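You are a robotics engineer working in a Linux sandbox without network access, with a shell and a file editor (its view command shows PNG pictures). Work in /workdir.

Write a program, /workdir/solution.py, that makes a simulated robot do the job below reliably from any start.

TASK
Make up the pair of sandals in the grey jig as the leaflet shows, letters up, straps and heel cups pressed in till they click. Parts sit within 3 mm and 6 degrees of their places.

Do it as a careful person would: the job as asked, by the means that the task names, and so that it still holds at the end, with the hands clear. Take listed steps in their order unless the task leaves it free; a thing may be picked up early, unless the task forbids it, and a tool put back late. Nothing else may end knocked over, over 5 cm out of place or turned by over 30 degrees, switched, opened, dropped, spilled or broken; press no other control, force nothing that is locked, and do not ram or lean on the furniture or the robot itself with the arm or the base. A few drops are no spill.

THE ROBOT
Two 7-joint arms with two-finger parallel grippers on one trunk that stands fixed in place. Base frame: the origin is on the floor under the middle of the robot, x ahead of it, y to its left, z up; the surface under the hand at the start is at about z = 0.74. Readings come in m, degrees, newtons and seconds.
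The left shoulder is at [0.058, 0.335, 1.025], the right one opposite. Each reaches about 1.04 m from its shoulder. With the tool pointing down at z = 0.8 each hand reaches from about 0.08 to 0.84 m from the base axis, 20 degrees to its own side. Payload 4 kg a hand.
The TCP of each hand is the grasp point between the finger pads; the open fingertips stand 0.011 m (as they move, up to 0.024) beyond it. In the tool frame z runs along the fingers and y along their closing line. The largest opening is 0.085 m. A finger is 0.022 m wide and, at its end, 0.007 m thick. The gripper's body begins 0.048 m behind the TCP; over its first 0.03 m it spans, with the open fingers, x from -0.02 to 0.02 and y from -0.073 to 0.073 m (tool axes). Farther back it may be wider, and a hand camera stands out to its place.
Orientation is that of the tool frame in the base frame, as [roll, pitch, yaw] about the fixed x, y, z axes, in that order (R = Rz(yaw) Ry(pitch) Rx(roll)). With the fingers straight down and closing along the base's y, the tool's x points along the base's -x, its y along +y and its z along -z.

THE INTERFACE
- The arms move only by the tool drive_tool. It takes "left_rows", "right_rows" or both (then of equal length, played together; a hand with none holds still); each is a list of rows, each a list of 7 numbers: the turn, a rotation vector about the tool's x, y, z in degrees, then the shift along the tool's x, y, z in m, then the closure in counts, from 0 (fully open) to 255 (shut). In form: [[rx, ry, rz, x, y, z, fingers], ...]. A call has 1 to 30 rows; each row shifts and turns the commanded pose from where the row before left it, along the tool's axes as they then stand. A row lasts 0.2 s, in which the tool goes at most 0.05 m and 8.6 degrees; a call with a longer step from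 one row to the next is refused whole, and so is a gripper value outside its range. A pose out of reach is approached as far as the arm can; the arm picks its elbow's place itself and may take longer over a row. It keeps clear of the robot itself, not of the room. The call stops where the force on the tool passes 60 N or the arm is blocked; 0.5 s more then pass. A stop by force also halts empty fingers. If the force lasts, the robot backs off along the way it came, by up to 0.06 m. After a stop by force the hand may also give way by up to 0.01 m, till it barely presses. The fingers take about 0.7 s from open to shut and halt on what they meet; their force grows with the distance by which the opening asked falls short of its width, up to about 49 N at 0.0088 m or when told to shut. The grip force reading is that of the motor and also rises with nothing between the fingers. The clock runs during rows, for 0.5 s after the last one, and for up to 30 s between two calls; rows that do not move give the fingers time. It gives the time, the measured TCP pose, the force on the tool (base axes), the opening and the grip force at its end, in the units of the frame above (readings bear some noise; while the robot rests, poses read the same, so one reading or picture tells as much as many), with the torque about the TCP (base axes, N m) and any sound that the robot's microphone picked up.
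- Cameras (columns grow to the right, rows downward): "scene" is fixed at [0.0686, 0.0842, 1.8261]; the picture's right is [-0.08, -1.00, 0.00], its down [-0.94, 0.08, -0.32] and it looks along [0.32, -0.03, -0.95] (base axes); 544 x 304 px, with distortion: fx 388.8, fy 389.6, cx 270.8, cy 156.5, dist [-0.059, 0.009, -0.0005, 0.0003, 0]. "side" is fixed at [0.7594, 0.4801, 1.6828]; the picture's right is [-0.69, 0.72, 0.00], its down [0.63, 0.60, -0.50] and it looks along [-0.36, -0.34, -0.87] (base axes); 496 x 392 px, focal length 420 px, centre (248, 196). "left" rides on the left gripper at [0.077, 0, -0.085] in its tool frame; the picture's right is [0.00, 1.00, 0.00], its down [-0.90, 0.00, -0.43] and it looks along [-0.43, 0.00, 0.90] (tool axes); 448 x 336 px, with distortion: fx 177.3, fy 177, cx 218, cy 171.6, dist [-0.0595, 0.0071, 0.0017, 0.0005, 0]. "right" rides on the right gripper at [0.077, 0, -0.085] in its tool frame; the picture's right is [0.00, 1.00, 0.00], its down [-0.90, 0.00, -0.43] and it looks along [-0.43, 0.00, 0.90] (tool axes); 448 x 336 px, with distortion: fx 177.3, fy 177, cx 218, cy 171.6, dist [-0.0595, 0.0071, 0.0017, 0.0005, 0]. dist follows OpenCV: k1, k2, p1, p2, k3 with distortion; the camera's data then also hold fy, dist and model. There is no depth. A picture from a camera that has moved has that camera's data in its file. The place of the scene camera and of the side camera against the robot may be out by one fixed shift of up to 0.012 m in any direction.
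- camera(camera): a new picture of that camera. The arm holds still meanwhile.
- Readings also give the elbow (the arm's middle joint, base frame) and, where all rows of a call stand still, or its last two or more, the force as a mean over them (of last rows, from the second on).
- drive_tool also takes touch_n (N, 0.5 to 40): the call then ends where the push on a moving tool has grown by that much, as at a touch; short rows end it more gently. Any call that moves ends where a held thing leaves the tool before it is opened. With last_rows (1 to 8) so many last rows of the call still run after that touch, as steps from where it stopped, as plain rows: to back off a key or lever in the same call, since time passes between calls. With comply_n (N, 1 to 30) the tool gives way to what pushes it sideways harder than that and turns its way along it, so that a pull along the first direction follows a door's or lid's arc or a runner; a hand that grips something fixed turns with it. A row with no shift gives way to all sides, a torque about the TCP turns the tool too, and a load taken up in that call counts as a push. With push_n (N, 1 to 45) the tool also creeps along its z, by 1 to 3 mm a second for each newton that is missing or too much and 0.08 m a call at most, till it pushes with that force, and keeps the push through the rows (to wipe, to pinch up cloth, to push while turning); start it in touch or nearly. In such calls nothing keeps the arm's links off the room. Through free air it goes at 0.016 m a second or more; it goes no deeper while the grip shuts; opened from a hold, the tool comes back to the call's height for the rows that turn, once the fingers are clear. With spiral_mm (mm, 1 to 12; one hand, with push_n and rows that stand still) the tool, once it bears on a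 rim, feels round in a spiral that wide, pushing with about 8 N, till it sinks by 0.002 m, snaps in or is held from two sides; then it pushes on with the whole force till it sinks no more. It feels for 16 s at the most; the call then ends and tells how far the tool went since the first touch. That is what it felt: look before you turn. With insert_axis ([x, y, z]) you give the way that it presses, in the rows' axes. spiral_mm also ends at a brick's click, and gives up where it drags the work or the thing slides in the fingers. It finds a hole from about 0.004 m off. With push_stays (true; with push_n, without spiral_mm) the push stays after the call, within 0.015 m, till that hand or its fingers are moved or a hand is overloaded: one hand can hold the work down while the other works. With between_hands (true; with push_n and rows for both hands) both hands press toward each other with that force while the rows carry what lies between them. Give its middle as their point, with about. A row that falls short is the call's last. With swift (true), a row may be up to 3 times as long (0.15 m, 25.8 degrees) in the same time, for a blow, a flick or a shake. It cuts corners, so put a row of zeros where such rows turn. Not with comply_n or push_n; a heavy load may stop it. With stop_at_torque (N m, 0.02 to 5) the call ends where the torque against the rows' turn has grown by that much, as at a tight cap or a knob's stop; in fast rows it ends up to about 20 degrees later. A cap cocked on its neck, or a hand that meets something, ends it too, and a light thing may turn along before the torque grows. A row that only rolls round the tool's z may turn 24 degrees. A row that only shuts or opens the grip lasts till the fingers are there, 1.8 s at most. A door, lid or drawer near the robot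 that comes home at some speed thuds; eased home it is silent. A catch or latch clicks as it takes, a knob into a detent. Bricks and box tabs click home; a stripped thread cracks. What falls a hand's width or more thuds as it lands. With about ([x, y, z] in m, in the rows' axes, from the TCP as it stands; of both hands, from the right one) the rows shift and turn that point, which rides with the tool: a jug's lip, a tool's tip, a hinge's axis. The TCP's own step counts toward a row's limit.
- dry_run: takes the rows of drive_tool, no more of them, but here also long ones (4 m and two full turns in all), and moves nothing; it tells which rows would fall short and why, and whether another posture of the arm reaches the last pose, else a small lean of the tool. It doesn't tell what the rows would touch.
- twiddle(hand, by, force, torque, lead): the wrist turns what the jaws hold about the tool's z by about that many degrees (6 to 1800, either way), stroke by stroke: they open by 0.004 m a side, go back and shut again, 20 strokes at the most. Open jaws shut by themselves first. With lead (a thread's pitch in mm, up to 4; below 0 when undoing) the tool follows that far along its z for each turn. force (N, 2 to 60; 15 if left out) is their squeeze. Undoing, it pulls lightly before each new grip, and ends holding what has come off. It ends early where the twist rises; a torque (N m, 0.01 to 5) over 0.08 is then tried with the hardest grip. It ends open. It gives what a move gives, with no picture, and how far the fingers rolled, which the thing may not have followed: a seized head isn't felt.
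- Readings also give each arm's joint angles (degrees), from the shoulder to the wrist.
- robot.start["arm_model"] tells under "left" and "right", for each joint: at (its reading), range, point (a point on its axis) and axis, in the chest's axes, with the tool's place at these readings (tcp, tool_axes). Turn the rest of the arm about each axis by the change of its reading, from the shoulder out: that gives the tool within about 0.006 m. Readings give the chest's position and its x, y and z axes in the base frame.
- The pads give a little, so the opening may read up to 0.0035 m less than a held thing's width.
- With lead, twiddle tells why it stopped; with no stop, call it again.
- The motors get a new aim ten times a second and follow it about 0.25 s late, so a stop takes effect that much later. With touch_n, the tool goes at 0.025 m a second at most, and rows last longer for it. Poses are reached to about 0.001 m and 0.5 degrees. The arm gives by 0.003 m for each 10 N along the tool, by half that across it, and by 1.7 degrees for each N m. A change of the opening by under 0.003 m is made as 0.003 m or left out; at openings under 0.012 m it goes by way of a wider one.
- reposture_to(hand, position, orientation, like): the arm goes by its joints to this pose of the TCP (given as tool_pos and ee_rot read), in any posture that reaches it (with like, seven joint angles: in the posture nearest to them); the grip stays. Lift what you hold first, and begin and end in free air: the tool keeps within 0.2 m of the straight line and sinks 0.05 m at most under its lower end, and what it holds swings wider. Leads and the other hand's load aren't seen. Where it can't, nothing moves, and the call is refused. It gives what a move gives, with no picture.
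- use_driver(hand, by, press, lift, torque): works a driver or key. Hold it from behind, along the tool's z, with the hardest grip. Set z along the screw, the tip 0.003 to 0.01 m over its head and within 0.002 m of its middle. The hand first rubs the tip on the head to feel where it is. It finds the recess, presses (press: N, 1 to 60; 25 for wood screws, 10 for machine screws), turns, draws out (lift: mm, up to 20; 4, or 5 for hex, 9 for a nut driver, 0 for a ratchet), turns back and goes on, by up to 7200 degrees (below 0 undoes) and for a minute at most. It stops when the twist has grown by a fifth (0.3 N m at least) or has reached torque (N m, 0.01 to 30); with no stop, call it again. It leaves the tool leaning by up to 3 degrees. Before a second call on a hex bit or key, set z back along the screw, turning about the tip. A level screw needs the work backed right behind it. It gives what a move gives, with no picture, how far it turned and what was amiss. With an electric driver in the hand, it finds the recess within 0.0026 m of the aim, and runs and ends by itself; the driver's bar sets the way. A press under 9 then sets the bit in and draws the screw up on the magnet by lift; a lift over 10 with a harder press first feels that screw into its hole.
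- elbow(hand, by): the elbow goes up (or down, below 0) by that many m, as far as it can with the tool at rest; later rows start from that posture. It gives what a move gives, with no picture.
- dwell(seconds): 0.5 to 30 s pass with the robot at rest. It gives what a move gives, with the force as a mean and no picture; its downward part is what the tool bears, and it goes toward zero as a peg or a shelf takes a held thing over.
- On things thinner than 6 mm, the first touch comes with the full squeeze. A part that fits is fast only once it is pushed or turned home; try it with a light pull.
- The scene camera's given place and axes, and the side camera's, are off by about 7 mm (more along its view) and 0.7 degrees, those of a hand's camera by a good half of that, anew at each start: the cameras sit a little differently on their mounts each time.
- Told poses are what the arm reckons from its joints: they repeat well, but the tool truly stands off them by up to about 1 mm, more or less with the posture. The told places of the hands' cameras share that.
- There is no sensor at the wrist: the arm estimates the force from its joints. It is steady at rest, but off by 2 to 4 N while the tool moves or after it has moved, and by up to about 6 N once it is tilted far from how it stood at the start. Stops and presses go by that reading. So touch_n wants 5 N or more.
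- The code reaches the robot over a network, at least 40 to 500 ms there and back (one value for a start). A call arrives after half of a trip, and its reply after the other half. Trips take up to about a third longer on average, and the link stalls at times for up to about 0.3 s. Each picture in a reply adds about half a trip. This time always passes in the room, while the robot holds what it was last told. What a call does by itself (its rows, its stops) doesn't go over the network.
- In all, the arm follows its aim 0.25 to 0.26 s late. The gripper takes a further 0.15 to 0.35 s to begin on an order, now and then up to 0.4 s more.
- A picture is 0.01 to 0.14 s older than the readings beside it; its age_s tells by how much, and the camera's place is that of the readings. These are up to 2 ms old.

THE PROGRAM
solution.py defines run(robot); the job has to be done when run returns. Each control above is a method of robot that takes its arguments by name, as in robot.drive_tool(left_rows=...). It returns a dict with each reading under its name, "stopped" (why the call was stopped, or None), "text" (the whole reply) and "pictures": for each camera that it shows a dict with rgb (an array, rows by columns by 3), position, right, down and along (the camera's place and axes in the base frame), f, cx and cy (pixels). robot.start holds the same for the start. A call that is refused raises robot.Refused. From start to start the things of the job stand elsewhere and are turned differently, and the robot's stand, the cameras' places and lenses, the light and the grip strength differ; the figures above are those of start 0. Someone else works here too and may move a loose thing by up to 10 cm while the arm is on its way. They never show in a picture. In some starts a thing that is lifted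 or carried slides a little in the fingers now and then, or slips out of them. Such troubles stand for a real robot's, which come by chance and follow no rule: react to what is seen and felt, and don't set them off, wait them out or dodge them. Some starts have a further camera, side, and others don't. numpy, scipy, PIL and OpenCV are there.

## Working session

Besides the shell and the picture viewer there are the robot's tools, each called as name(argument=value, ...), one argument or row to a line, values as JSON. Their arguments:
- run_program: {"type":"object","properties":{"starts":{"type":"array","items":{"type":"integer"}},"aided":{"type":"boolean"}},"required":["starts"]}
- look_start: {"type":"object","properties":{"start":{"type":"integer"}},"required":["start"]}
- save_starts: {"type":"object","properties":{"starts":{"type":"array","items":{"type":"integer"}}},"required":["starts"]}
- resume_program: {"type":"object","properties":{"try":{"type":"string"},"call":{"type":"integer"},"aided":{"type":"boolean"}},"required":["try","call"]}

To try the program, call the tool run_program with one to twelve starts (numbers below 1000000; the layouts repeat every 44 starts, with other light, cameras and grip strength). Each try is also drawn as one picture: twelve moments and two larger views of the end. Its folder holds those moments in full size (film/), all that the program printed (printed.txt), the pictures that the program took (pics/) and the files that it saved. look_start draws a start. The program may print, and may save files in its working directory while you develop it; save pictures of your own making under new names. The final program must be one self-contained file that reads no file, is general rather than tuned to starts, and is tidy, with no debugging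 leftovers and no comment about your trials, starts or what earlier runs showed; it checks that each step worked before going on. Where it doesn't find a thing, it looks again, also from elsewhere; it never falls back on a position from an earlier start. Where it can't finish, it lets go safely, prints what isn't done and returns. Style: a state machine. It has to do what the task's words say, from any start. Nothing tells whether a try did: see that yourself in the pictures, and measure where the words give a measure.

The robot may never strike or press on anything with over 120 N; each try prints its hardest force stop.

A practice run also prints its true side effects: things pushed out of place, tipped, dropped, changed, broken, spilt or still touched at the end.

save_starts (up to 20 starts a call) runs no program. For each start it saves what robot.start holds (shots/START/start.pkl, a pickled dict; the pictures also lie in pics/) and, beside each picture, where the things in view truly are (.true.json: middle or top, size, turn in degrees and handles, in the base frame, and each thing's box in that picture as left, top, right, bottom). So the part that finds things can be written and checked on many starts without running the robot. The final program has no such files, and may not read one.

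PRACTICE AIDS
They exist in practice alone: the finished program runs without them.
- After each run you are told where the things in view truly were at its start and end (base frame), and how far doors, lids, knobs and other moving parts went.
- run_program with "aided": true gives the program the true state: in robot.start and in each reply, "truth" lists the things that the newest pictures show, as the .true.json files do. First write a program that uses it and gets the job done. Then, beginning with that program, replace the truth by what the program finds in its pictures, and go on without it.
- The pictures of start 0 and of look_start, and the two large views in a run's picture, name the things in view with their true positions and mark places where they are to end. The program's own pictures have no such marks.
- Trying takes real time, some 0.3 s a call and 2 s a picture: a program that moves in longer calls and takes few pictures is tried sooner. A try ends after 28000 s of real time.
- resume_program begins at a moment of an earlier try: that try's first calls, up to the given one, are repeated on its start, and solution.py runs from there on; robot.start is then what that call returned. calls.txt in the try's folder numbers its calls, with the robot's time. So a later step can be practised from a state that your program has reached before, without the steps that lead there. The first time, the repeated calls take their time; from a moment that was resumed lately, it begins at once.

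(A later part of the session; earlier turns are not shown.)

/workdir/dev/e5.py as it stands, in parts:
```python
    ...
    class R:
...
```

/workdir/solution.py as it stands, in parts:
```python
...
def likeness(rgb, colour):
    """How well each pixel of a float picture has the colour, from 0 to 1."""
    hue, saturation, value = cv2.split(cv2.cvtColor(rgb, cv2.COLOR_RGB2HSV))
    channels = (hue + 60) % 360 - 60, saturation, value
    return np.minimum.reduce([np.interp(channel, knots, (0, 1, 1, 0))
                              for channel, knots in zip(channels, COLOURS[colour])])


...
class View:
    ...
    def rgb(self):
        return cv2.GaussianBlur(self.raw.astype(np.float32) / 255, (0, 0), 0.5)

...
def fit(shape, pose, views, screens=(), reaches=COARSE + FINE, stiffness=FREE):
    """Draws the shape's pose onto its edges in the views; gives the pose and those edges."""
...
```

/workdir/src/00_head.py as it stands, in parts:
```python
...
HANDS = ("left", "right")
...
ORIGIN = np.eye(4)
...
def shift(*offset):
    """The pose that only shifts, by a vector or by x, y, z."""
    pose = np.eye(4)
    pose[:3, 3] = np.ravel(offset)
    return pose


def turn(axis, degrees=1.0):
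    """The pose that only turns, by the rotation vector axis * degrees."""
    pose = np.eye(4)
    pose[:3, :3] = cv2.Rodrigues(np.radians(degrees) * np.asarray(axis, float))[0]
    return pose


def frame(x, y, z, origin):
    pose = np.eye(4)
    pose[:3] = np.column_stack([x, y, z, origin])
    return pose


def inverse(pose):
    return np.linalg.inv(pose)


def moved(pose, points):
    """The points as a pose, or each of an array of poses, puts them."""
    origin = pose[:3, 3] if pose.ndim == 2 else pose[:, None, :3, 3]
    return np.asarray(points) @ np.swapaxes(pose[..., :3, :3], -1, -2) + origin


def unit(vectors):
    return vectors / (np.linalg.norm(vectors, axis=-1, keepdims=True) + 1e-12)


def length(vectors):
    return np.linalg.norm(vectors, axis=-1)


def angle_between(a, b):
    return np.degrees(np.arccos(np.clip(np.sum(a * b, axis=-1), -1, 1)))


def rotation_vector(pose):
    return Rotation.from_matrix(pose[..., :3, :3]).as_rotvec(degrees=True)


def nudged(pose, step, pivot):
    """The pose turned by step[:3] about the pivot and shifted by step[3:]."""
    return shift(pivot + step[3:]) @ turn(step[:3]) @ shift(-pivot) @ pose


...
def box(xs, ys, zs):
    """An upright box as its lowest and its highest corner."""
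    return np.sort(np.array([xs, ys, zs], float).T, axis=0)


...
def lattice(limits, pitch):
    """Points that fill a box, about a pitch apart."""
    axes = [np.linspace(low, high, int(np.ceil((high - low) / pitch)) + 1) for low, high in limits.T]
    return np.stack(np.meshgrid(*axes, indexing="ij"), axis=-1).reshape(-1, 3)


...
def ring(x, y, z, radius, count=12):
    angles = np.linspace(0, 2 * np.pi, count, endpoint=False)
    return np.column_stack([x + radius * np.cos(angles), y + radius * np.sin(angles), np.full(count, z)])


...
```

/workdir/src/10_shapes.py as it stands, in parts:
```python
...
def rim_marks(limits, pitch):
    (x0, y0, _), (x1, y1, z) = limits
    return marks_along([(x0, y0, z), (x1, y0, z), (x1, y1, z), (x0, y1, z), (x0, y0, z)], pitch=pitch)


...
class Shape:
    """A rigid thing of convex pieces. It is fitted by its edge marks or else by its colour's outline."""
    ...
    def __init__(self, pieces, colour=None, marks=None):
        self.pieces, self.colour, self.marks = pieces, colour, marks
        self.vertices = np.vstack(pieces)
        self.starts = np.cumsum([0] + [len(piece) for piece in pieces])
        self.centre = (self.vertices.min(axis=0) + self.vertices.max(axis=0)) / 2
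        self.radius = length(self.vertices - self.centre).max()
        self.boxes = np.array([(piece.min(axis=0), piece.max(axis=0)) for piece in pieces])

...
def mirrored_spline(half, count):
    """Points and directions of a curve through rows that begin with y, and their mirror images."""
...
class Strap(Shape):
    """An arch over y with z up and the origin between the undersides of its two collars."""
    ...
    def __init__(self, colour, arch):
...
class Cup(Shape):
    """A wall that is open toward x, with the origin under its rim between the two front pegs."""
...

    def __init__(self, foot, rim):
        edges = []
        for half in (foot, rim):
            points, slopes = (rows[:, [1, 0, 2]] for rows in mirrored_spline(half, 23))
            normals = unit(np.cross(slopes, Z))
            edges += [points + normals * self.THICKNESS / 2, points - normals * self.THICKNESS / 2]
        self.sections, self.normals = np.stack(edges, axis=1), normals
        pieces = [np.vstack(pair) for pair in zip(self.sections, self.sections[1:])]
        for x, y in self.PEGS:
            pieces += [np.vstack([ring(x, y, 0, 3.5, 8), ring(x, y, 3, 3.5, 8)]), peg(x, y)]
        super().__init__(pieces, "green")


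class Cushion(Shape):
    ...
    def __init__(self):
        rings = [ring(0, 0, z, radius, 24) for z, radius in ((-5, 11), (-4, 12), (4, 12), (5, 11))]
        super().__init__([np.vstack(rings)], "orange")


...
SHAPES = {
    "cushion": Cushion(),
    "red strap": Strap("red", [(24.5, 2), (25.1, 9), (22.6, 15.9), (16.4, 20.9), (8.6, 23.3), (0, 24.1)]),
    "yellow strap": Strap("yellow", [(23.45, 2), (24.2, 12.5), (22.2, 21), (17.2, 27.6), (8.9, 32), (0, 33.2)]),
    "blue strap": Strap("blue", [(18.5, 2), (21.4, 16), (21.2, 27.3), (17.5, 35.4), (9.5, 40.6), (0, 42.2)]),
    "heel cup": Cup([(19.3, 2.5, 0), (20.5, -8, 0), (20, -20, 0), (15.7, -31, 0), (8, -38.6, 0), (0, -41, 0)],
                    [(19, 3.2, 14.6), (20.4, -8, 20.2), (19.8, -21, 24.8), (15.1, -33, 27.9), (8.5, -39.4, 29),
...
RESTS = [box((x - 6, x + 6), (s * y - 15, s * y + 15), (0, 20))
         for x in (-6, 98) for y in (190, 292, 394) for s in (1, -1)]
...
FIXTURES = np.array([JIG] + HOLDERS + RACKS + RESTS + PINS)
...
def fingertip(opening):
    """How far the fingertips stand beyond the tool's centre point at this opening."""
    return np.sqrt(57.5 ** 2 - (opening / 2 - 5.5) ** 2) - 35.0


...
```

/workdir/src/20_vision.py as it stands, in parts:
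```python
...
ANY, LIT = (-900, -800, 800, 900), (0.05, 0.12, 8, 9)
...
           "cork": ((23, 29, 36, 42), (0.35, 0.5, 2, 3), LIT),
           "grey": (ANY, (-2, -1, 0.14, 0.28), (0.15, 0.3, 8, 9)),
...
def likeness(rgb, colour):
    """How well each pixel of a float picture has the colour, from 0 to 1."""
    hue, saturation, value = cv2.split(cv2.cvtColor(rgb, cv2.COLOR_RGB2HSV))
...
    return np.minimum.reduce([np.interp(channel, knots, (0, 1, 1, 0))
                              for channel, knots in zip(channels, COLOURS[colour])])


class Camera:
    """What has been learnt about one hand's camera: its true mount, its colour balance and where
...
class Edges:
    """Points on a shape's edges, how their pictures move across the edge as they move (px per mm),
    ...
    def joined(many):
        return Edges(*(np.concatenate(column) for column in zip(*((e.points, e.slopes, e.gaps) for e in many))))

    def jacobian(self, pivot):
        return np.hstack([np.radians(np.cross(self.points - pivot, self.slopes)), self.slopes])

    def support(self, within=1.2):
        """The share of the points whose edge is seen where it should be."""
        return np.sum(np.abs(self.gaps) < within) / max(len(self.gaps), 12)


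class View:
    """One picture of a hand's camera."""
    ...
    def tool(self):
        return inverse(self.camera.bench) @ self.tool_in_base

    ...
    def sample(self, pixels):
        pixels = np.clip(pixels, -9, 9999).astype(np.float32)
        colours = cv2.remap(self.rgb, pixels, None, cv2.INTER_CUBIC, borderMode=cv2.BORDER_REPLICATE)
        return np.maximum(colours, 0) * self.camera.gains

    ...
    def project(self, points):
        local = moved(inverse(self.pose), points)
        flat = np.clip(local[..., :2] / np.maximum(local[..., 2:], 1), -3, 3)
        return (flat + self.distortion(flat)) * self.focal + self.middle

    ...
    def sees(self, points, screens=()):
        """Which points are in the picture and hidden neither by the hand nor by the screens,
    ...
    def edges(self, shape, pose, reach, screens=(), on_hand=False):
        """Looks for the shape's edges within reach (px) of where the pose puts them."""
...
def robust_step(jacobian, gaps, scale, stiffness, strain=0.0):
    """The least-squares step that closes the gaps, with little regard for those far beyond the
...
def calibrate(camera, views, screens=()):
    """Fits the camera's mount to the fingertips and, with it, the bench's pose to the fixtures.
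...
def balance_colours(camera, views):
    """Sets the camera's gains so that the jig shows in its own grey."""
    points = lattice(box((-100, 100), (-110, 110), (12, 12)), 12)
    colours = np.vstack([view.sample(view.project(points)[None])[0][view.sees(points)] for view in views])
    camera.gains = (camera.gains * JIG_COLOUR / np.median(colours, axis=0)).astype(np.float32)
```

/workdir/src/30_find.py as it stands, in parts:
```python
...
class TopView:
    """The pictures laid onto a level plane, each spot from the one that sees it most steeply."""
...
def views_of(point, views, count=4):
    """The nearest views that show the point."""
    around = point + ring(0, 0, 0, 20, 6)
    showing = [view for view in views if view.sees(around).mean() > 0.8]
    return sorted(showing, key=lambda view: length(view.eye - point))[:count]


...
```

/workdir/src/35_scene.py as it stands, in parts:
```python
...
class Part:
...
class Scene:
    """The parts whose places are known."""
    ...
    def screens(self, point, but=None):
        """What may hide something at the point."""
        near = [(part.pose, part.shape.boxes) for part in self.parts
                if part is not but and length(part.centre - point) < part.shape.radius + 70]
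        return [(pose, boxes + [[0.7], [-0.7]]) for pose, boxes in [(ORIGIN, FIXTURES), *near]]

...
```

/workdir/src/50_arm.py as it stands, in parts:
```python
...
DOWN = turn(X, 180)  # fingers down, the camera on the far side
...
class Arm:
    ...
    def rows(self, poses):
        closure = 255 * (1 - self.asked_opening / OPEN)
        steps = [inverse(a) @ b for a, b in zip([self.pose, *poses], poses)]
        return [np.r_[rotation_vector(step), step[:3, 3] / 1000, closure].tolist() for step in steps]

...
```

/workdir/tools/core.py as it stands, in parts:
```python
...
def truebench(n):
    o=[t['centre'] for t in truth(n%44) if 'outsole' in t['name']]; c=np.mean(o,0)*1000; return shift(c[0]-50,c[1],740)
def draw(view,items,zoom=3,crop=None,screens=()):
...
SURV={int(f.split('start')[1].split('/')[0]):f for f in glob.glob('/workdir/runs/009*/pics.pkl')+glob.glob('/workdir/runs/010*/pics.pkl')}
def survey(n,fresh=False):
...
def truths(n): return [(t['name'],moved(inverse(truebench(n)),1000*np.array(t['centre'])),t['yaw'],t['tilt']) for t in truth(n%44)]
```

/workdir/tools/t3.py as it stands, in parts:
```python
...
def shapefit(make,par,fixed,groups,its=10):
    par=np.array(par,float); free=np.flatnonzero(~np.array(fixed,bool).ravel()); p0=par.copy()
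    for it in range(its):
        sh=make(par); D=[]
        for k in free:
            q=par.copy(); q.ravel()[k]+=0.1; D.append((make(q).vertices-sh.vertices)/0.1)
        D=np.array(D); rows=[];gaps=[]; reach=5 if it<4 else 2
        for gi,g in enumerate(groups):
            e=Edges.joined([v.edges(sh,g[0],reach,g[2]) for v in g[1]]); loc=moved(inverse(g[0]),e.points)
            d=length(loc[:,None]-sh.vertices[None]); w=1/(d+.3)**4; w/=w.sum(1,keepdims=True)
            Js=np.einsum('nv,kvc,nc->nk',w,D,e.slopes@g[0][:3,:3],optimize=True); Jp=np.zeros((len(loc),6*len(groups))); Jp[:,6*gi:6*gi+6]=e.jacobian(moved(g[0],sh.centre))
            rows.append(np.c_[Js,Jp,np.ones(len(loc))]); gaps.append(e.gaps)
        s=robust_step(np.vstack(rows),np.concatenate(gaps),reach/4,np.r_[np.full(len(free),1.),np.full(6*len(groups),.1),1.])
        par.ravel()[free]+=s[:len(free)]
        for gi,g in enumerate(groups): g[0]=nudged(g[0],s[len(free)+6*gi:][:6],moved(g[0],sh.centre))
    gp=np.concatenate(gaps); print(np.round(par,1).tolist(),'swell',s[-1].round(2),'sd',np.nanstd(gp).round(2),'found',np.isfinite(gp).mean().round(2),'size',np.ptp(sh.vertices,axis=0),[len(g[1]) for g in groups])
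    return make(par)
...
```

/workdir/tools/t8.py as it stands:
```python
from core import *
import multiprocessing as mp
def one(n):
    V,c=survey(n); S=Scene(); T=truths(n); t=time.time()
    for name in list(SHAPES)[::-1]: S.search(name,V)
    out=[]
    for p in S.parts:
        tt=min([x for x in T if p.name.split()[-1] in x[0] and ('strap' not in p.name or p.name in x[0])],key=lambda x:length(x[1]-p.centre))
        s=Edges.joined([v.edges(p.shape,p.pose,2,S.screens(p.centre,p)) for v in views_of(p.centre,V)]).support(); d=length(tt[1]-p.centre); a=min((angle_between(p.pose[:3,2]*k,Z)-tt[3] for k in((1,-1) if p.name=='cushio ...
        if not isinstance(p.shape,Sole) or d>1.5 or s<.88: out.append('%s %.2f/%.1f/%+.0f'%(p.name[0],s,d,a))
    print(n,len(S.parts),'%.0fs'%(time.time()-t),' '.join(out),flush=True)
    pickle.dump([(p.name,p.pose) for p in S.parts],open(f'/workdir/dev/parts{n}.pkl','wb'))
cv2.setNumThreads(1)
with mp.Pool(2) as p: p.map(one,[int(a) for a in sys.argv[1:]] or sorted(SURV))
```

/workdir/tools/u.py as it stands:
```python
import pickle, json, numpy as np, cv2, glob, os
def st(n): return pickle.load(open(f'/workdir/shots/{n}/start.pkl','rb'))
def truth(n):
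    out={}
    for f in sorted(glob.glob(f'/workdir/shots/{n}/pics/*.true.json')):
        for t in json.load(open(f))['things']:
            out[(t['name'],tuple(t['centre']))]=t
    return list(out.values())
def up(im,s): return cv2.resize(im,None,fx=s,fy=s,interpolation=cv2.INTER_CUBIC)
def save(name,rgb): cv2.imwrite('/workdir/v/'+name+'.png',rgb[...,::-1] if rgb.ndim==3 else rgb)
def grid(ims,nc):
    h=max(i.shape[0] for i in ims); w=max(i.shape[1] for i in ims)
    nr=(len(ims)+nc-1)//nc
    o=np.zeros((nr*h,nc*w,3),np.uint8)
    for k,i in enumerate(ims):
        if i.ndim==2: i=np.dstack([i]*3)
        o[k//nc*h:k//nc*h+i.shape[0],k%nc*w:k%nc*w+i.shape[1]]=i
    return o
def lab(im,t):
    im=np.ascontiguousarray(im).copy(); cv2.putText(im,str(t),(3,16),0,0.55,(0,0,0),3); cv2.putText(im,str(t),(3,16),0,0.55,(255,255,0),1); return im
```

View /workdir/v/a.png

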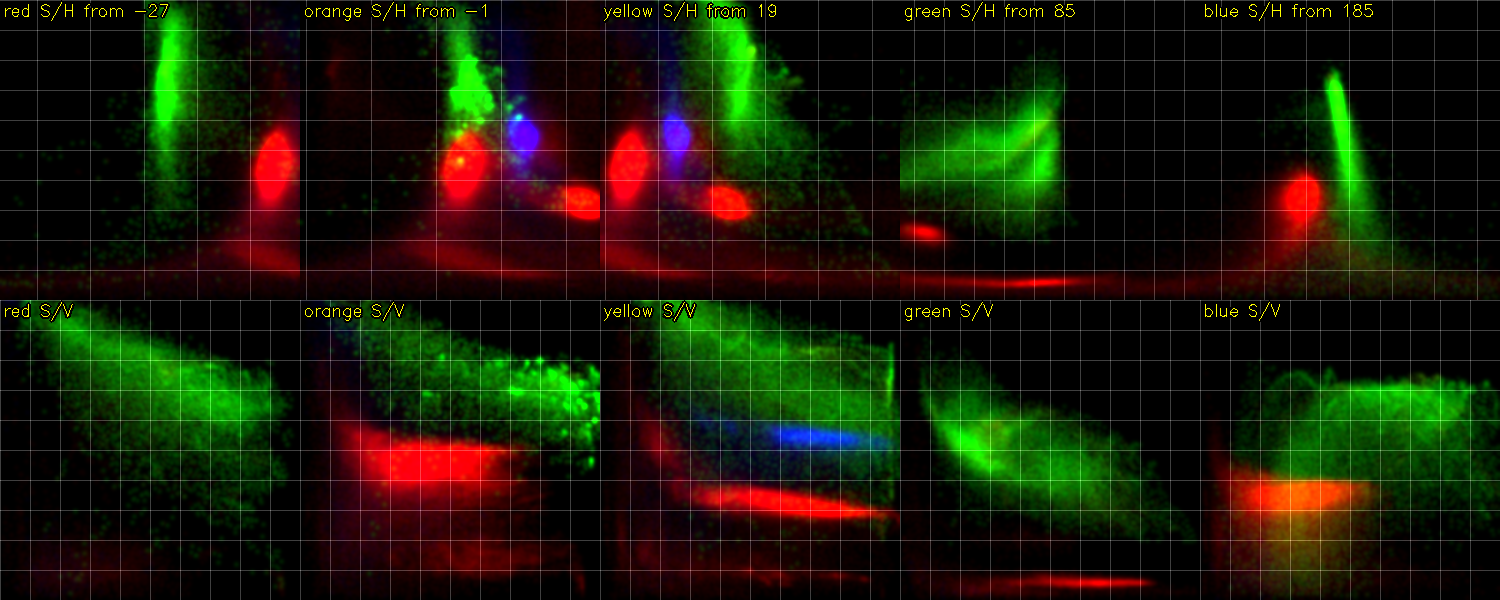

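```bash
cd /workdir; python3 - <<'EOF'
s=open('src/20_vision.py').read()
a=s.index('COLOURS = {'); b=s.index('           "cork"')
s=s[:a]+'''COLOURS = {"red": ((-25, -12, 10, 19), (0.25, 0.55, 2, 3), LIT),
           "orange": ((12, 18, 27, 32), (0.53, 0.68, 2, 3), LIT),
           "yellow": ((33, 41, 58, 70), (0.42, 0.62, 2, 3), LIT),
           "green": ((88, 118, 160, 180), (0.2, 0.4, 2, 3), LIT),
           "blue": ((206, 217, 240, 260), (0.12, 0.42, 2, 3), LIT),
           "black": (ANY, (-2, -1, 0.15, 0.35), (-2, -1, 0.2, 0.45)),
           "white": (ANY, (-2, -1, 0.22, 0.36), (0.3, 0.8, 8, 9)),
'''+s[b:]
s=s.replace("channels = (hue + 60) % 360 - 60, saturation, value","channels = (hue + 60) % 360 - 60, saturation + (value - 0.5) / 4, value  # highlights are paler")
open('src/20_vision.py','w').write(s)
EOF
cd tools; export OMP_NUM_THREADS=1 OPENBLAS_NUM_THREADS=1; python3 t8.py; cat > t10.py <<'EOF'
from core import *
def shapefit(make,par,fixed,groups,its=8):
    par=np.array(par,float); free=np.flatnonzero(~np.array(fixed,bool).ravel()); p0=par.copy()
    for it in range(its):
        sh=make(par); D=[]
        for k in free:
            q=par.copy(); q.ravel()[k]+=0.1; D.append((make(q).vertices-sh.vertices)/0.1)
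        D=np.array(D); rows=[];gaps=[]; reach=3 if it<3 else 2
        for gi,g in enumerate(groups):
            e=Edges.joined([v.edges(sh,g[0],reach,g[2]) for v in g[1]]); loc=moved(inverse(g[0]),e.points)
            d=length(loc[:,None]-sh.vertices[None]); w=1/(d+.3)**4; w/=w.sum(1,keepdims=True)
            Js=np.einsum('nv,kvc,nc->nk',w,D,e.slopes@g[0][:3,:3],optimize=True); Jp=np.zeros((len(loc),6*len(groups))); Jp[:,6*gi:6*gi+6]=e.jacobian(moved(g[0],sh.centre))
            rows.append(np.c_[Js,Jp,np.ones(len(loc))]); gaps.append(e.gaps)
        s=robust_step(np.vstack(rows),np.concatenate(gaps),reach/4,np.r_[np.full(len(free),3.),np.concatenate([[1e6,1e6,.1,.1,.1,.1] if g[3] else [.1]*6 for g in groups]),1e3])
        par.ravel()[free]+=s[:len(free)]
        for gi,g in enumerate(groups): g[0]=nudged(g[0],s[len(free)+6*gi:][:6],moved(g[0],sh.centre))
    gp=np.concatenate(gaps); print(np.round(par,1).tolist(),'swell',s[-1].round(2),'sd',np.nanstd(gp).round(2),'found',np.isfinite(gp).mean().round(2),'size',np.ptp(sh.vertices,axis=0))
    return make(par)
def upright(p,sh):
    z=p[:3,2]*np.sign(p[2,2]); return nudged(p,np.r_[unit(np.cross(z,Z))*angle_between(z,Z),0,0,0],moved(p,sh.centre))
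G={}
for n in SURV:
    V,c=survey(n); S=Scene(); S.parts=[Part(*a) for a in pickle.load(open(f'/workdir/dev/parts{n}.pkl','rb'))]; T=truths(n)
    for p in S.parts:
        tt=min(T,key=lambda x:length(x[1]-p.centre)); u=tt[3] in(0,180)
        G.setdefault(p.name,[]).append([upright(p.pose,p.shape) if u else p.pose,views_of(p.centre,V),S.screens(p.centre,p),u,tt[1]])
import t2
c=t2.c6['left']; p=shift(-115.5,448.4,18)@turn(Z,-102.7); G['heel cup'].append([p,views_of(p[:3,3],t2.V6,7),[(ORIGIN,FIXTURES)],True,np.array([-112,468,24])])
par=np.array([[(19.3, 2.5, 0), (20.5, -8, 0), (20, -20, 0), (15.7, -31, 0), (8, -38.6, 0), (0, -41, 0)],[(19, 3.2, 14.6), (20.4, -8, 20.2), (19.8, -21, 24.8), (15.1, -33, 27.9), (8.5, -39.4, 29),(0, -42.2, 29.4)]]); fx=np.zeros(par.shape); fx[0,:,2]=1; fx[:,5,0]=1; fx[:,1:4,1]=1; fx[:,4,0]=1
def rep(sh,g): d=np.array([moved(x[0],sh.centre)-x[4] for x in g]); print('  err',d.mean(0),d.std(0))
g=G['heel cup']; sh=shapefit(lambda p:Cup(*p),par,fx,g); rep(sh,g); ims=[draw(v,[(sh,g[-1][0])],4,360,g[-1][2]) for v in g[-1][1][:5]]
g=G['cushion']; sh=shapefit(lambda p:Shape([np.vstack([ring(0,0,z,r,24) for z,r in((-p[1],p[0]-p[2]),(p[2]-p[1],p[0]),(p[1]-p[2],p[0]),(p[1],p[0]-p[2]))])],'orange'),[12,5,1],[0,1,0],g); rep(sh,g)
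ims+=[draw(x[1][0],[(sh,x[0])],8,360,x[2]) for x in g[:10]]
fx=np.zeros((6,2)); fx[0]=1; fx[5,0]=1
for col in('red','yellow','blue'):
    g=G[col+' strap']; sh=shapefit(lambda p:Strap(col,p),SHAPES[col+' strap'].line[0:11:2,1:],fx,g); rep(sh,g)
save('a',grid(ims,5))
EOF
cat > t2.py <<'EOF'
from core import *
def load(files):
    P=[p for f in files for p in pickle.load(open(f,'rb'))]; cams={h:Camera() for h in HANDS}
    V=[View(p,cams[p['cam']],1000*p['pose_'+p['cam']][2]) for p in P]
    for v,p in zip(V,P): v.tag=p['tag']; v.hand=p['cam']; v.truth=p['truth']
    return V,cams
V6,c6=load(['../dev/c6.pkl']); V7,c7=load(['../dev/c7.pkl','../dev/c8.pkl'])
for cam,vs,n in((c6['left'],V6[:16],2),(c7['left'],[V7[3]]+V7[32:38],0),(c7['right'],V7[38:41],0)): cam.bench=truebench(n); calibrate(cam,vs); balance_colours(cam,vs)
EOF
python3 t10.py
```

```text
2 16 29s h 0.79/0.6/+2 h 0.76/0.5/+3 b 0.90/0.6/+1 b 0.90/0.2/-0 y 0.94/0.9/+0 y 0.87/1.2/+0 r 0.80/0.8/+0 r 0.79/0.9/-0 c 0.89/0.8/+3 c 0.83/1.3/-4
6 16 36s h 0.73/0.3/+3 h 0.69/0.5/+2 b 0.89/0.9/+1 b 0.86/0.2/+0 y 0.82/0.9/+0 y 0.78/1.2/+0 r 0.81/1.3/+0 r 0.76/1.3/-0 c 0.95/1.0/+40 c 0.92/0.4/-2
4 16 39s r 0.94/2.0/+0 h 0.78/0.5/+2 h 0.74/0.3/+3 b 0.88/0.7/+1 b 0.81/0.1/-0 y 0.96/0.8/-0 y 0.66/1.2/+2 r 0.87/1.2/+1 r 0.83/1.1/-0 c 0.98/0.9/+1 c 0.81/0.5/+6
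12 16 40s h 0.70/0.8/+4 h 0.68/0.6/+3 b 0.83/0.2/+0 b 0.80/0.9/+1 y 0.87/1.1/-0 y 0.81/1.5/+0 r 0.83/1.7/-1 r 0.75/1.0/-1 c 0.87/1.2/+2 c 0.85/0.7/+3
14 16 28s h 0.84/0.4/+4 h 0.74/0.9/+2 b 0.92/0.2/+0 b 0.84/0.8/+1 y 0.83/0.6/+0 y 0.86/1.5/-0 r 0.90/1.8/-1 r 0.72/2.4/+1 c 0.94/0.9/+3 c 0.81/2.1/+2
22 16 27s h 0.70/0.5/+3 h 0.62/0.5/+3 b 0.87/0.8/+1 b 0.86/0.2/+0 y 0.97/0.9/+0 y 0.80/1.3/-1 r 0.81/1.2/+0 r 0.75/0.9/+0 c 0.69/2.1/+1 c 0.68/0.8/+3
28 16 28s h 0.84/0.5/+2 h 0.79/0.6/+3 b 0.91/0.0/+0 b 0.79/0.7/+1 y 0.83/1.3/+1 y 0.81/1.4/-0 r 0.93/1.0/+0 r 0.88/0.9/-1 c 0.90/1.2/-1 c 0.84/1.2/+3
17 16 41s h 0.77/0.5/+3 h 0.71/0.6/+2 b 0.90/0.3/+0 b 0.81/0.8/+1 y 0.84/1.4/+0 y 0.79/1.1/+1 r 0.75/1.4/-0 r 0.62/1.6/-1 c 0.81/1.1/+3 c 0.79/1.2/+1
32 16 36s h 0.78/0.6/+3 h 0.77/0.8/+2 b 0.90/0.2/+0 b 0.83/0.8/+1 y 0.85/0.8/-0 y 0.80/0.7/+1 r 0.91/0.7/-0 r 0.79/1.0/+1 c 0.95/0.8/+5 c 0.83/0.7/+1
40 16 33s h 0.74/0.7/+4 h 0.70/1.0/+4 b 0.92/0.8/+2 b 0.90/0.5/+0 y 0.87/1.7/+0 y 0.78/1.3/-0 r 0.81/0.4/-1 r 0.73/1.0/+1 c 0.94/0.5/+2 c 0.93/1.1/-3
39 16 32s h 0.79/0.5/+2 h 0.67/0.9/+4 b 0.92/0.6/+1 b 0.77/0.2/+0 y 0.87/1.1/+0 y 0.82/1.0/+2 r 0.83/0.9/-1 r 0.83/1.0/-0 c 0.87/0.6/+4 c 0.77/1.1/+2
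43 15 33s h 0.80/0.7/+3 h 0.73/1.3/+3 b 0.93/1.3/+1 b 0.87/0.3/-1 y 0.95/1.6/+0 y 0.87/1.2/+1 r 0.85/1.3/-1 c 0.88/0.7/+0 c 0.73/0.7/+4
[[[20.8, 3.1, 0.0], [20.2, -8.0, 0.0], [19.7, -20.0, 0.0], [15.4, -31.0, 0.0], [8.0, -38.1, 0.0], [0.0, -40.5, 0.0]], [[18.9, 3.6, 13.4], [20.3, -8.0, 20.3], [19.6, -21.0, 25.0], [14.4, -33.0, 28.3], [8.5, -37.7, 29.5], [0.0, -40.6, 30.1]]] swell 0.15 sd 0.58 found 0.8 size [47.72 44.51 48.03]
  err [0.04 0.02 0.56] [0.26 0.22 0.32]
[11.7, 5.0, 0.4] swell 0.0 sd 0.41 found 0.87 size [23.42 23.42 10.  ]
  err [-0.15 -0.09  0.78] [0.3  0.31 0.38]
[[24.5, 2.0], [25.0, 9.9], [22.7, 15.6], [17.3, 20.0], [9.0, 22.8], [0.0, 23.6]] swell 0.08 sd 0.5 found 0.82 size [14.   56.   43.07]
  err [-0.05 -0.07  0.97] [0.59 0.26 0.54]
[[23.4, 2.0], [24.1, 12.4], [22.3, 20.5], [17.3, 27.2], [8.9, 31.4], [0.0, 32.7]] swell 0.04 sd 0.5 found 0.87 size [14.   53.9  52.18]
  err [-0.11 -0.1   1.01] [0.44 0.34 0.51]
[[18.5, 2.0], [21.4, 16.4], [21.2, 27.3], [17.2, 35.4], [10.3, 40.1], [0.0, 42.1]] swell -0.05 sd 0.35 found 0.87 size [14.   46.49 61.58]
  err [-0.05  0.3   0.2 ] [0.13 0.33 0.38]
```

View /workdir/v/a.png

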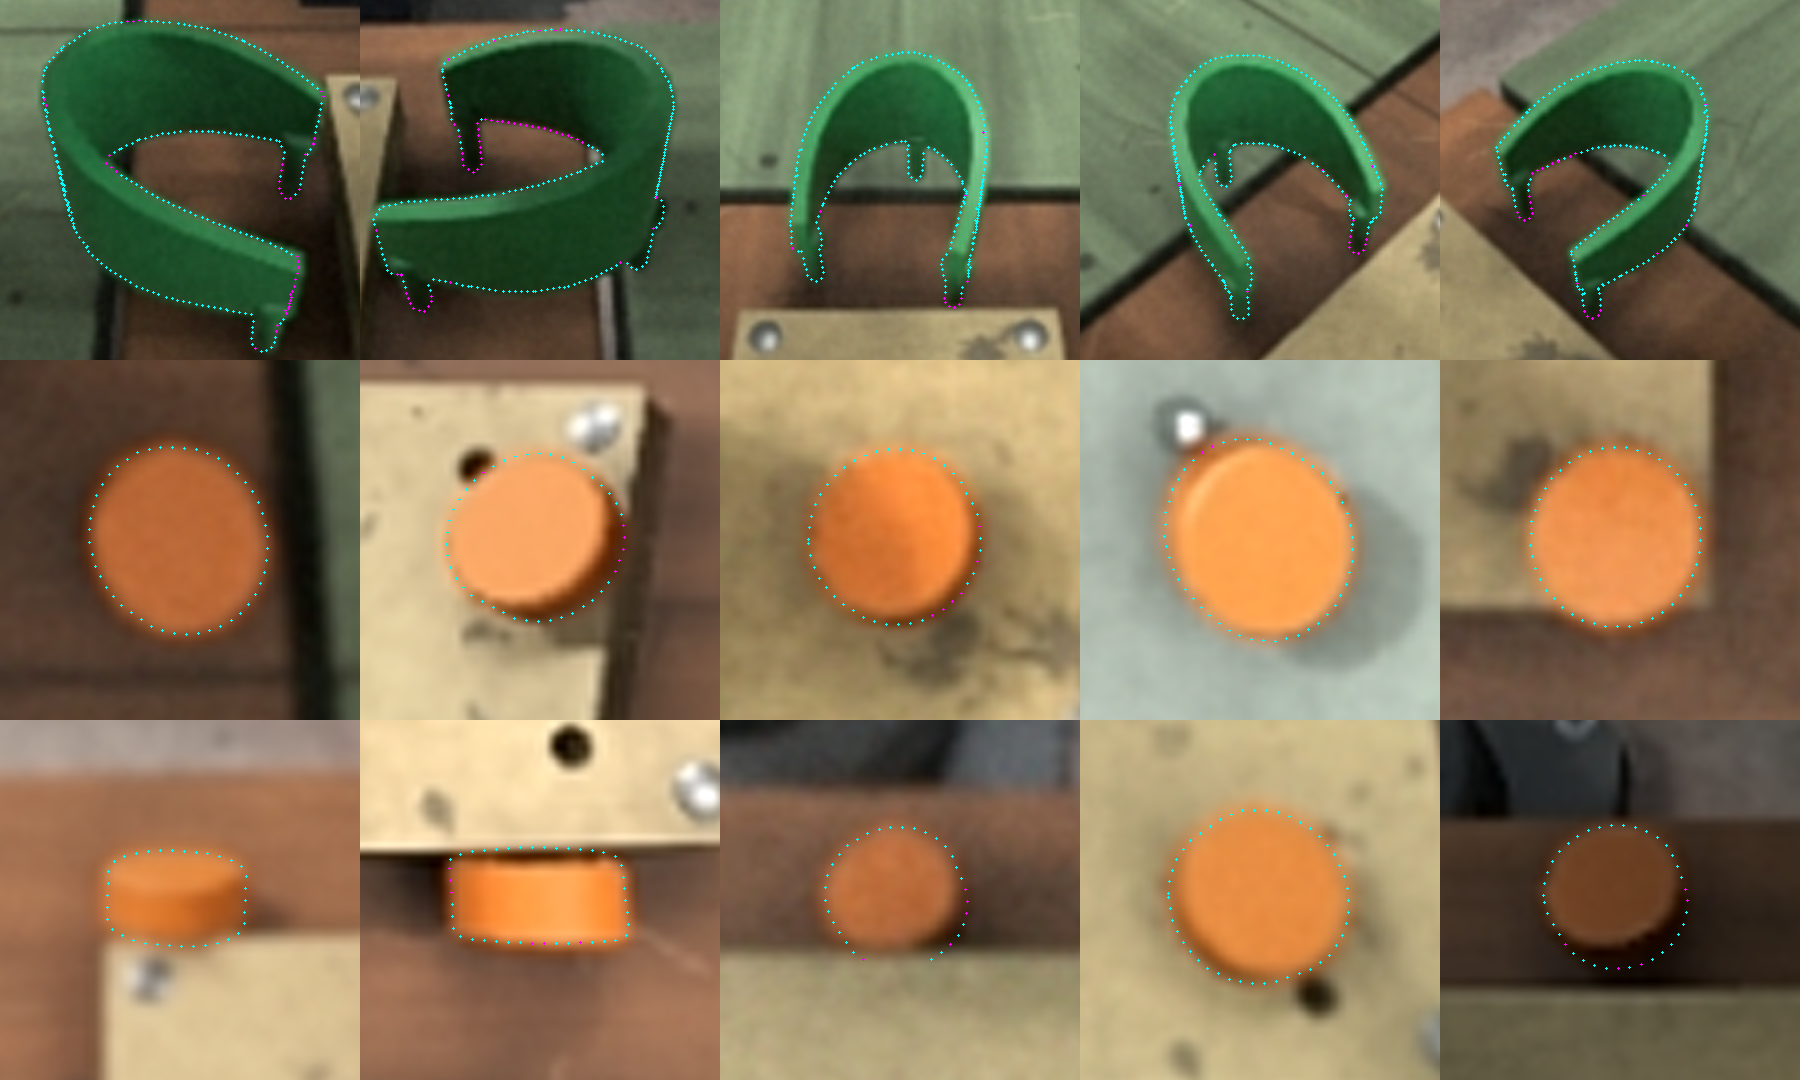

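```bash
cd /workdir; python3 - <<'EOF'
s=open('src/10_shapes.py').read()
a=s.index('    def __init__(self, foot, rim):'); b=s.index('        for x, y in self.PEGS:')
s=s[:a]+'''    def __init__(self, rim):
        self.line, slopes = (rows[:, [1, 0, 2]] for rows in mirrored_spline(rim, 21))
        self.normals = unit(np.cross(slopes, Z))
        sections = [[point * (1, 1, height) + normal * self.THICKNESS * a for a in (-0.5, 0.5) for height in (0, 1)]
                    for point, normal in zip(self.line, self.normals)]
        pieces = [np.array(a + b) for a, b in zip(sections, sections[1:])]
'''+s[b:]
a=s.index('    "red strap": Strap'); b=s.index('}\nLAYERS')
s=s[:a]+'''    "red strap": Strap("red", [(24.5, 2), (25.1, 9.4), (22.7, 15.6), (17, 20.3), (8.8, 23), (0, 23.8)]),
    "yellow strap": Strap("yellow", [(23.45, 2), (24.1, 12.4), (22.3, 20.5), (17.3, 27.3), (8.9, 31.6), (0, 32.9)]),
    "blue strap": Strap("blue", [(18.5, 2), (21.4, 16.2), (21.2, 27.3), (17.3, 35.4), (9.8, 40.4), (0, 42.1)]),
    "heel cup": Cup([(19.4, 3.4, 14), (20.3, -8, 20.3), (19.7, -20, 24.7), (15.4, -31.2, 28), (8.2, -38, 29.5),
                     (0, -40.5, 30)]),
'''+s[b:]
s=s.replace("((-5, 11), (-4, 12), (4, 12), (5, 11))","((-5, 11.3), (-4.4, 11.9), (4.4, 11.9), (5, 11.3))")
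s=s.replace('''    (x0, y0, _), (x1, y1, z) = limits
''','''    """Marks round the top of a box, whose edges are slightly bevelled."""
    (x0, y0, _), (x1, y1, z) = limits - (0, 0, 0.7)
''')
open('src/10_shapes.py','w').write(s)
EOF
rm dev/cal*.pkl; cd tools; export OMP_NUM_THREADS=1 OPENBLAS_NUM_THREADS=1; cat > t5.py <<'EOF'
from t2 import *
for i,name,p in [(8,'left outsole',shift(0,0,0)),(11,'left midsole',0),(14,'left footbed',0),(17,'cushion',0),(20,'yellow strap',0),(24,'blue strap',0),(28,'heel cup',0),(43,'red strap',0)]:
    sh=SHAPES[name]
    for v in V7[i:i+(4 if i==43 else 2)]:
        tip=fingertip(v.opening); sq=np.diag([1,v.opening/70 if i==8 else 1,1,1])
        if i==43: t=np.radians(32); tz=-np.array([np.cos(t),0,np.sin(t)]); tx=np.array([-np.sin(t),0,np.cos(t)]); h=inverse(frame(tx,np.cross(tz,tx),tz,np.array([-6,0,11])-11*tx-(tip+2)*tz))
        else: h=shift({8:-28,11:-28,14:-28,28:11}.get(i,0),0,tip+(-2 if i==17 else 3))@DOWN
        pose,e=fit(sh,v.tool@h@sq,[v]); q=inverse(v.tool)@pose@inverse(sq)
        print(name,v.tag,'%.2f'%e.support(),len(e.gaps),q[:3,3],'tip %.1f'%tip,rotation_vector(q@inverse(h)))
        globals().setdefault('ims',[]).append(draw(v,[(sh,pose)],2 if i<17 else 3,340))
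V,c=survey(43); im=(TopView(V,box((-260,260),(-760,760),(0,0)),10,1.).rgb.clip(0,1)*255).astype(np.uint8); im[60::100,::4]=255; im[::4,60::100]=255
save('a',grid([grid(ims,6)],1)); save('b',im[::-1,::-1])
# leaflet slope
a,b=V6[3],V6[13]; a,b=V6[2],V6[13]
for ang in range(30,80,5):
    r=[]
    for x0 in range(150,220,2):
        P=lattice(box((5,150),(-100,250),(0,0)),4); P=moved(shift(x0,0,0)@turn(Y,-ang),P); ok=a.sees(P)&b.sees(P)
        if ok.sum()>100: r.append((round(np.corrcoef(*[v.sample(v.project(P[ok])[None])[0].mean(1) for v in(a,b)])[0,1],2),x0))
    print(ang,max(r),end=' ')
im=(TopView(V7[32:33],box((-50,140),(140,440),(0,0)),20,.5).rgb.clip(0,1)*255).astype(np.uint8); im2=(TopView(V7[35:36],box((-50,140),(140,440),(0,0)),20,.5).rgb.clip(0,1)*255).astype(np.uint8)
for i in(im,im2):
    for r in RESTS: cv2.rectangle(i,(int(2*(r[0,1]-140)),int(2*(r[0,0]+50))),(int(2*(r[1,1]-140)),int(2*(r[1,0]+50))),(255,0,0))
b=cv2.imread('../v/b.png')[...,::-1]; save('b',grid([b,np.hstack([im[::-1,::-1],im2[::-1,::-1]])],1)[:900])
EOF
python3 t5.py
```

```text
left outsole left sandal outsole held 0.99 112 [-27.63   0.28  17.84] tip 21.3 [ 4.56  0.96 -1.39]
left outsole left sandal outsole hover 0.99 112 [-27.74   0.4   17.94] tip 21.3 [ 3.49  0.82 -1.41]
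left midsole left sandal midsole held 1.00 190 [-27.61   0.05  18.55] tip 14.4 [-2.37 -0.28  0.39]
left midsole left sandal midsole hover 0.99 190 [-27.56   0.07  18.53] tip 14.4 [-2.41 -0.27  0.34]
left footbed left sandal footbed held 0.99 190 [-28.68   0.62  18.  ] tip 14.4 [-1.09 -0.46 -0.75]
left footbed left sandal footbed hover 0.97 190 [-28.77   0.61  18.09] tip 14.4 [-1.02 -0.47 -0.72]
cushion cushion held 0.90 50 [-2.58 -0.03 26.55] tip 22.3 [ -3.94 -11.99   1.95]
cushion cushion hover 0.92 52 [-2.93  0.22 27.21] tip 22.3 [  2.71 -10.18   3.46]
yellow strap yellow held 0.66 285 [ 2.01  0.03 19.47] tip 18.2 [ 0.1  -3.8  -0.65]
yellow strap yellow hover 0.85 278 [ 1.61  0.04 19.91] tip 18.2 [-0.07 -3.68 -0.46]
blue strap blue held 0.68 314 [ 0.71 -0.07 21.57] tip 19.7 [ 0.24 -3.79 -0.41]
blue strap blue hover 0.64 312 [ 0.52 -0.03 21.62] tip 19.7 [ 0.03 -3.97 -0.34]
heel cup cup held 0.84 268 [ 7.44  0.07 24.8 ] tip 20.2 [ 0.14 -0.18  0.58]
heel cup cup hover 0.67 310 [10.33 -0.04 21.78] tip 19.9 [ 0.29 -0.29  0.27]
red strap held 0.91 202 [ 0.5   0.75 20.01] tip 18.0 [ -8.94   1.8  -14.88]
red strap held 0.72 202 [ 0.63  0.73 19.87] tip 18.0 [ -9.22   2.24 -15.29]
red strap held 0.85 204 [ 0.78  0.82 19.95] tip 18.0 [ -7.97   2.68 -14.18]
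red strap hover 0.94 202 [ 0.43  0.71 20.6 ] tip 18.0 [ -7.06   2.89 -13.03]
43 left 0.81 [-0.32 -0.59  0.22] -0.11 mount [-0.19  0.04  0.28] [-0.61 -1.67  0.38] [0.89 0.89 0.85] 0.6
43 right 0.8 [0.53 0.63 0.48] 0.02 mount [ 0.08 -0.42  0.09] [2.98 1.58 3.92] [0.79 0.79 0.78] 0.5Traceback (most recent call last):
  File "/workdir/tools/t5.py", line 20, in <module>
    print(ang,max(r),end=' ')
              ~~~^^^
ValueError: max() iterable argument is empty
```

View /workdir/v/a.png

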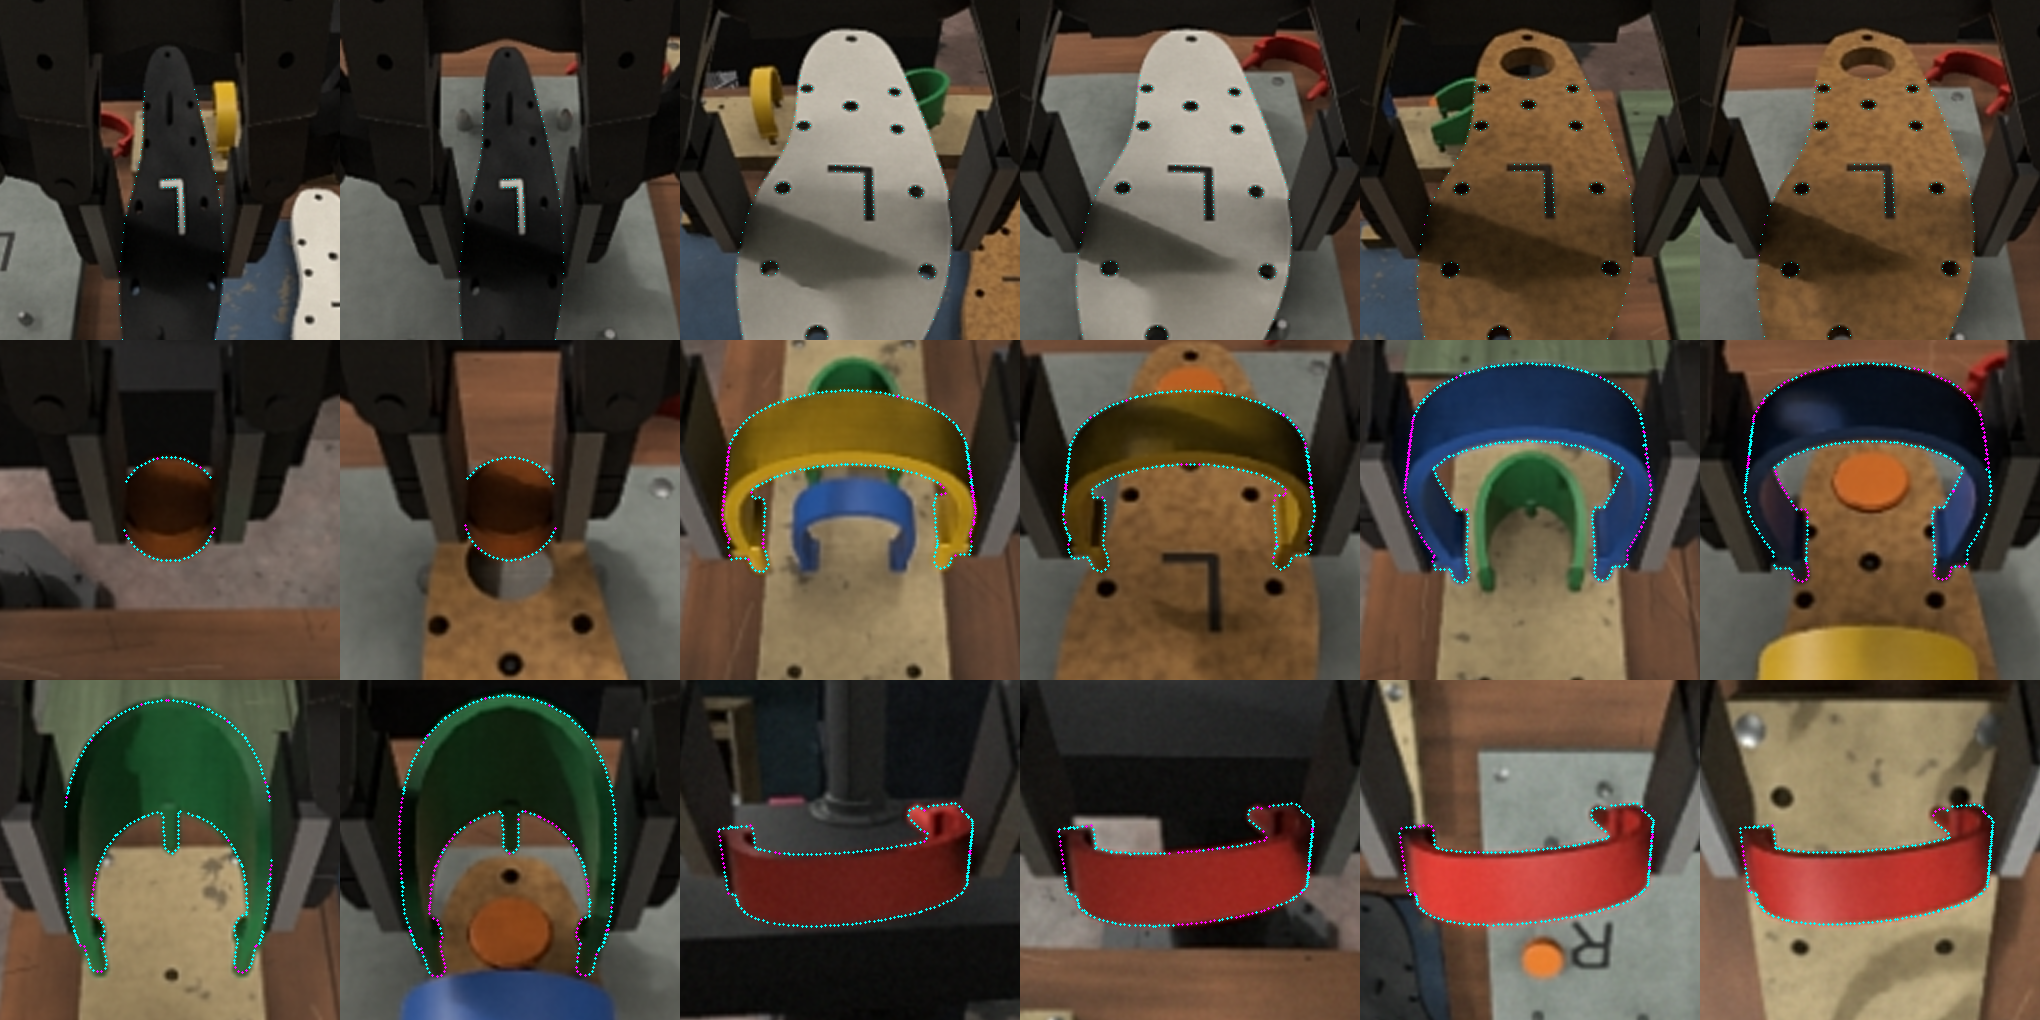

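View /workdir/v/b.png

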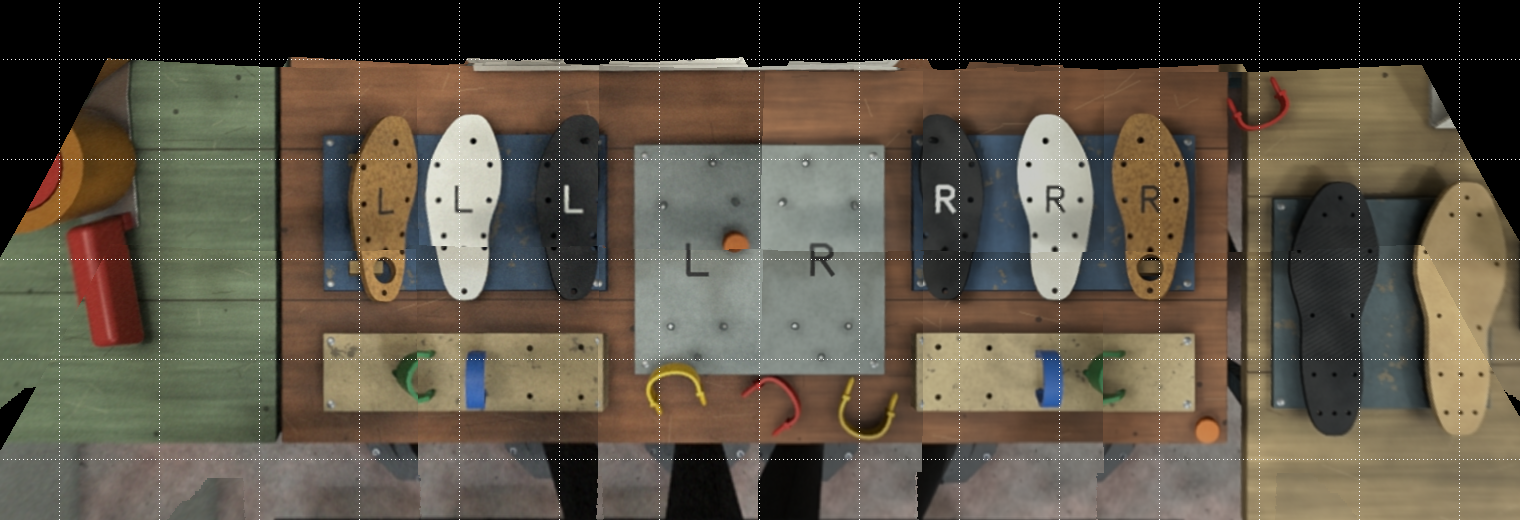

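```bash
cd /workdir/tools; export OMP_NUM_THREADS=1 OPENBLAS_NUM_THREADS=1; cat > t5.py <<'EOF'
from t2 import *
for n in(0,5,21,41):
  d=st(n); c=Camera(); c.bench=truebench(n); a,b=[View(d['pictures'][k],c,85) for k in('scene','side')]; R=[]
  for ang in range(30,85,3):
    for x0 in range(140,230,4):
        P=lattice(box((15,250),(-80,80),(0,0)),4); P=moved(shift(x0,0,0)@turn(Y,-ang),P)
        R.append((round(np.corrcoef(*[v.sample(v.project(P)[None])[0].mean(1) for v in(a,b)])[0,1],2),ang,x0))
  print(n,sorted(R)[-3:])
ims=[(TopView(V7[k:k+1],box((-50,140),(140,440),(0,0)),20,.5).rgb.clip(0,1)*255).astype(np.uint8) for k in(32,34,35)]
for i in ims:
    for r in RESTS: cv2.rectangle(i,(int(2*(r[0,1]-140)),int(2*(r[0,0]+50))),(int(2*(r[1,1]-140)),int(2*(r[1,0]+50))),(255,0,0))
save('b',np.hstack([i[::-1,::-1] for i in ims]+[st(5)['pictures']['side']['rgb'][:380,:400]]))
EOF
python3 t5.py
```

```text
0 [(np.float64(0.67), 57, 164), (np.float64(0.69), 57, 168), (np.float64(0.7), 60, 172)]
5 [(np.float64(0.64), 54, 148), (np.float64(0.64), 57, 156), (np.float64(0.65), 57, 152)]
21 [(np.float64(0.81), 63, 196), (np.float64(0.85), 60, 188), (np.float64(0.86), 60, 192)]
41 [(np.float64(0.72), 57, 172), (np.float64(0.77), 60, 184), (np.float64(0.78), 60, 180)]
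```

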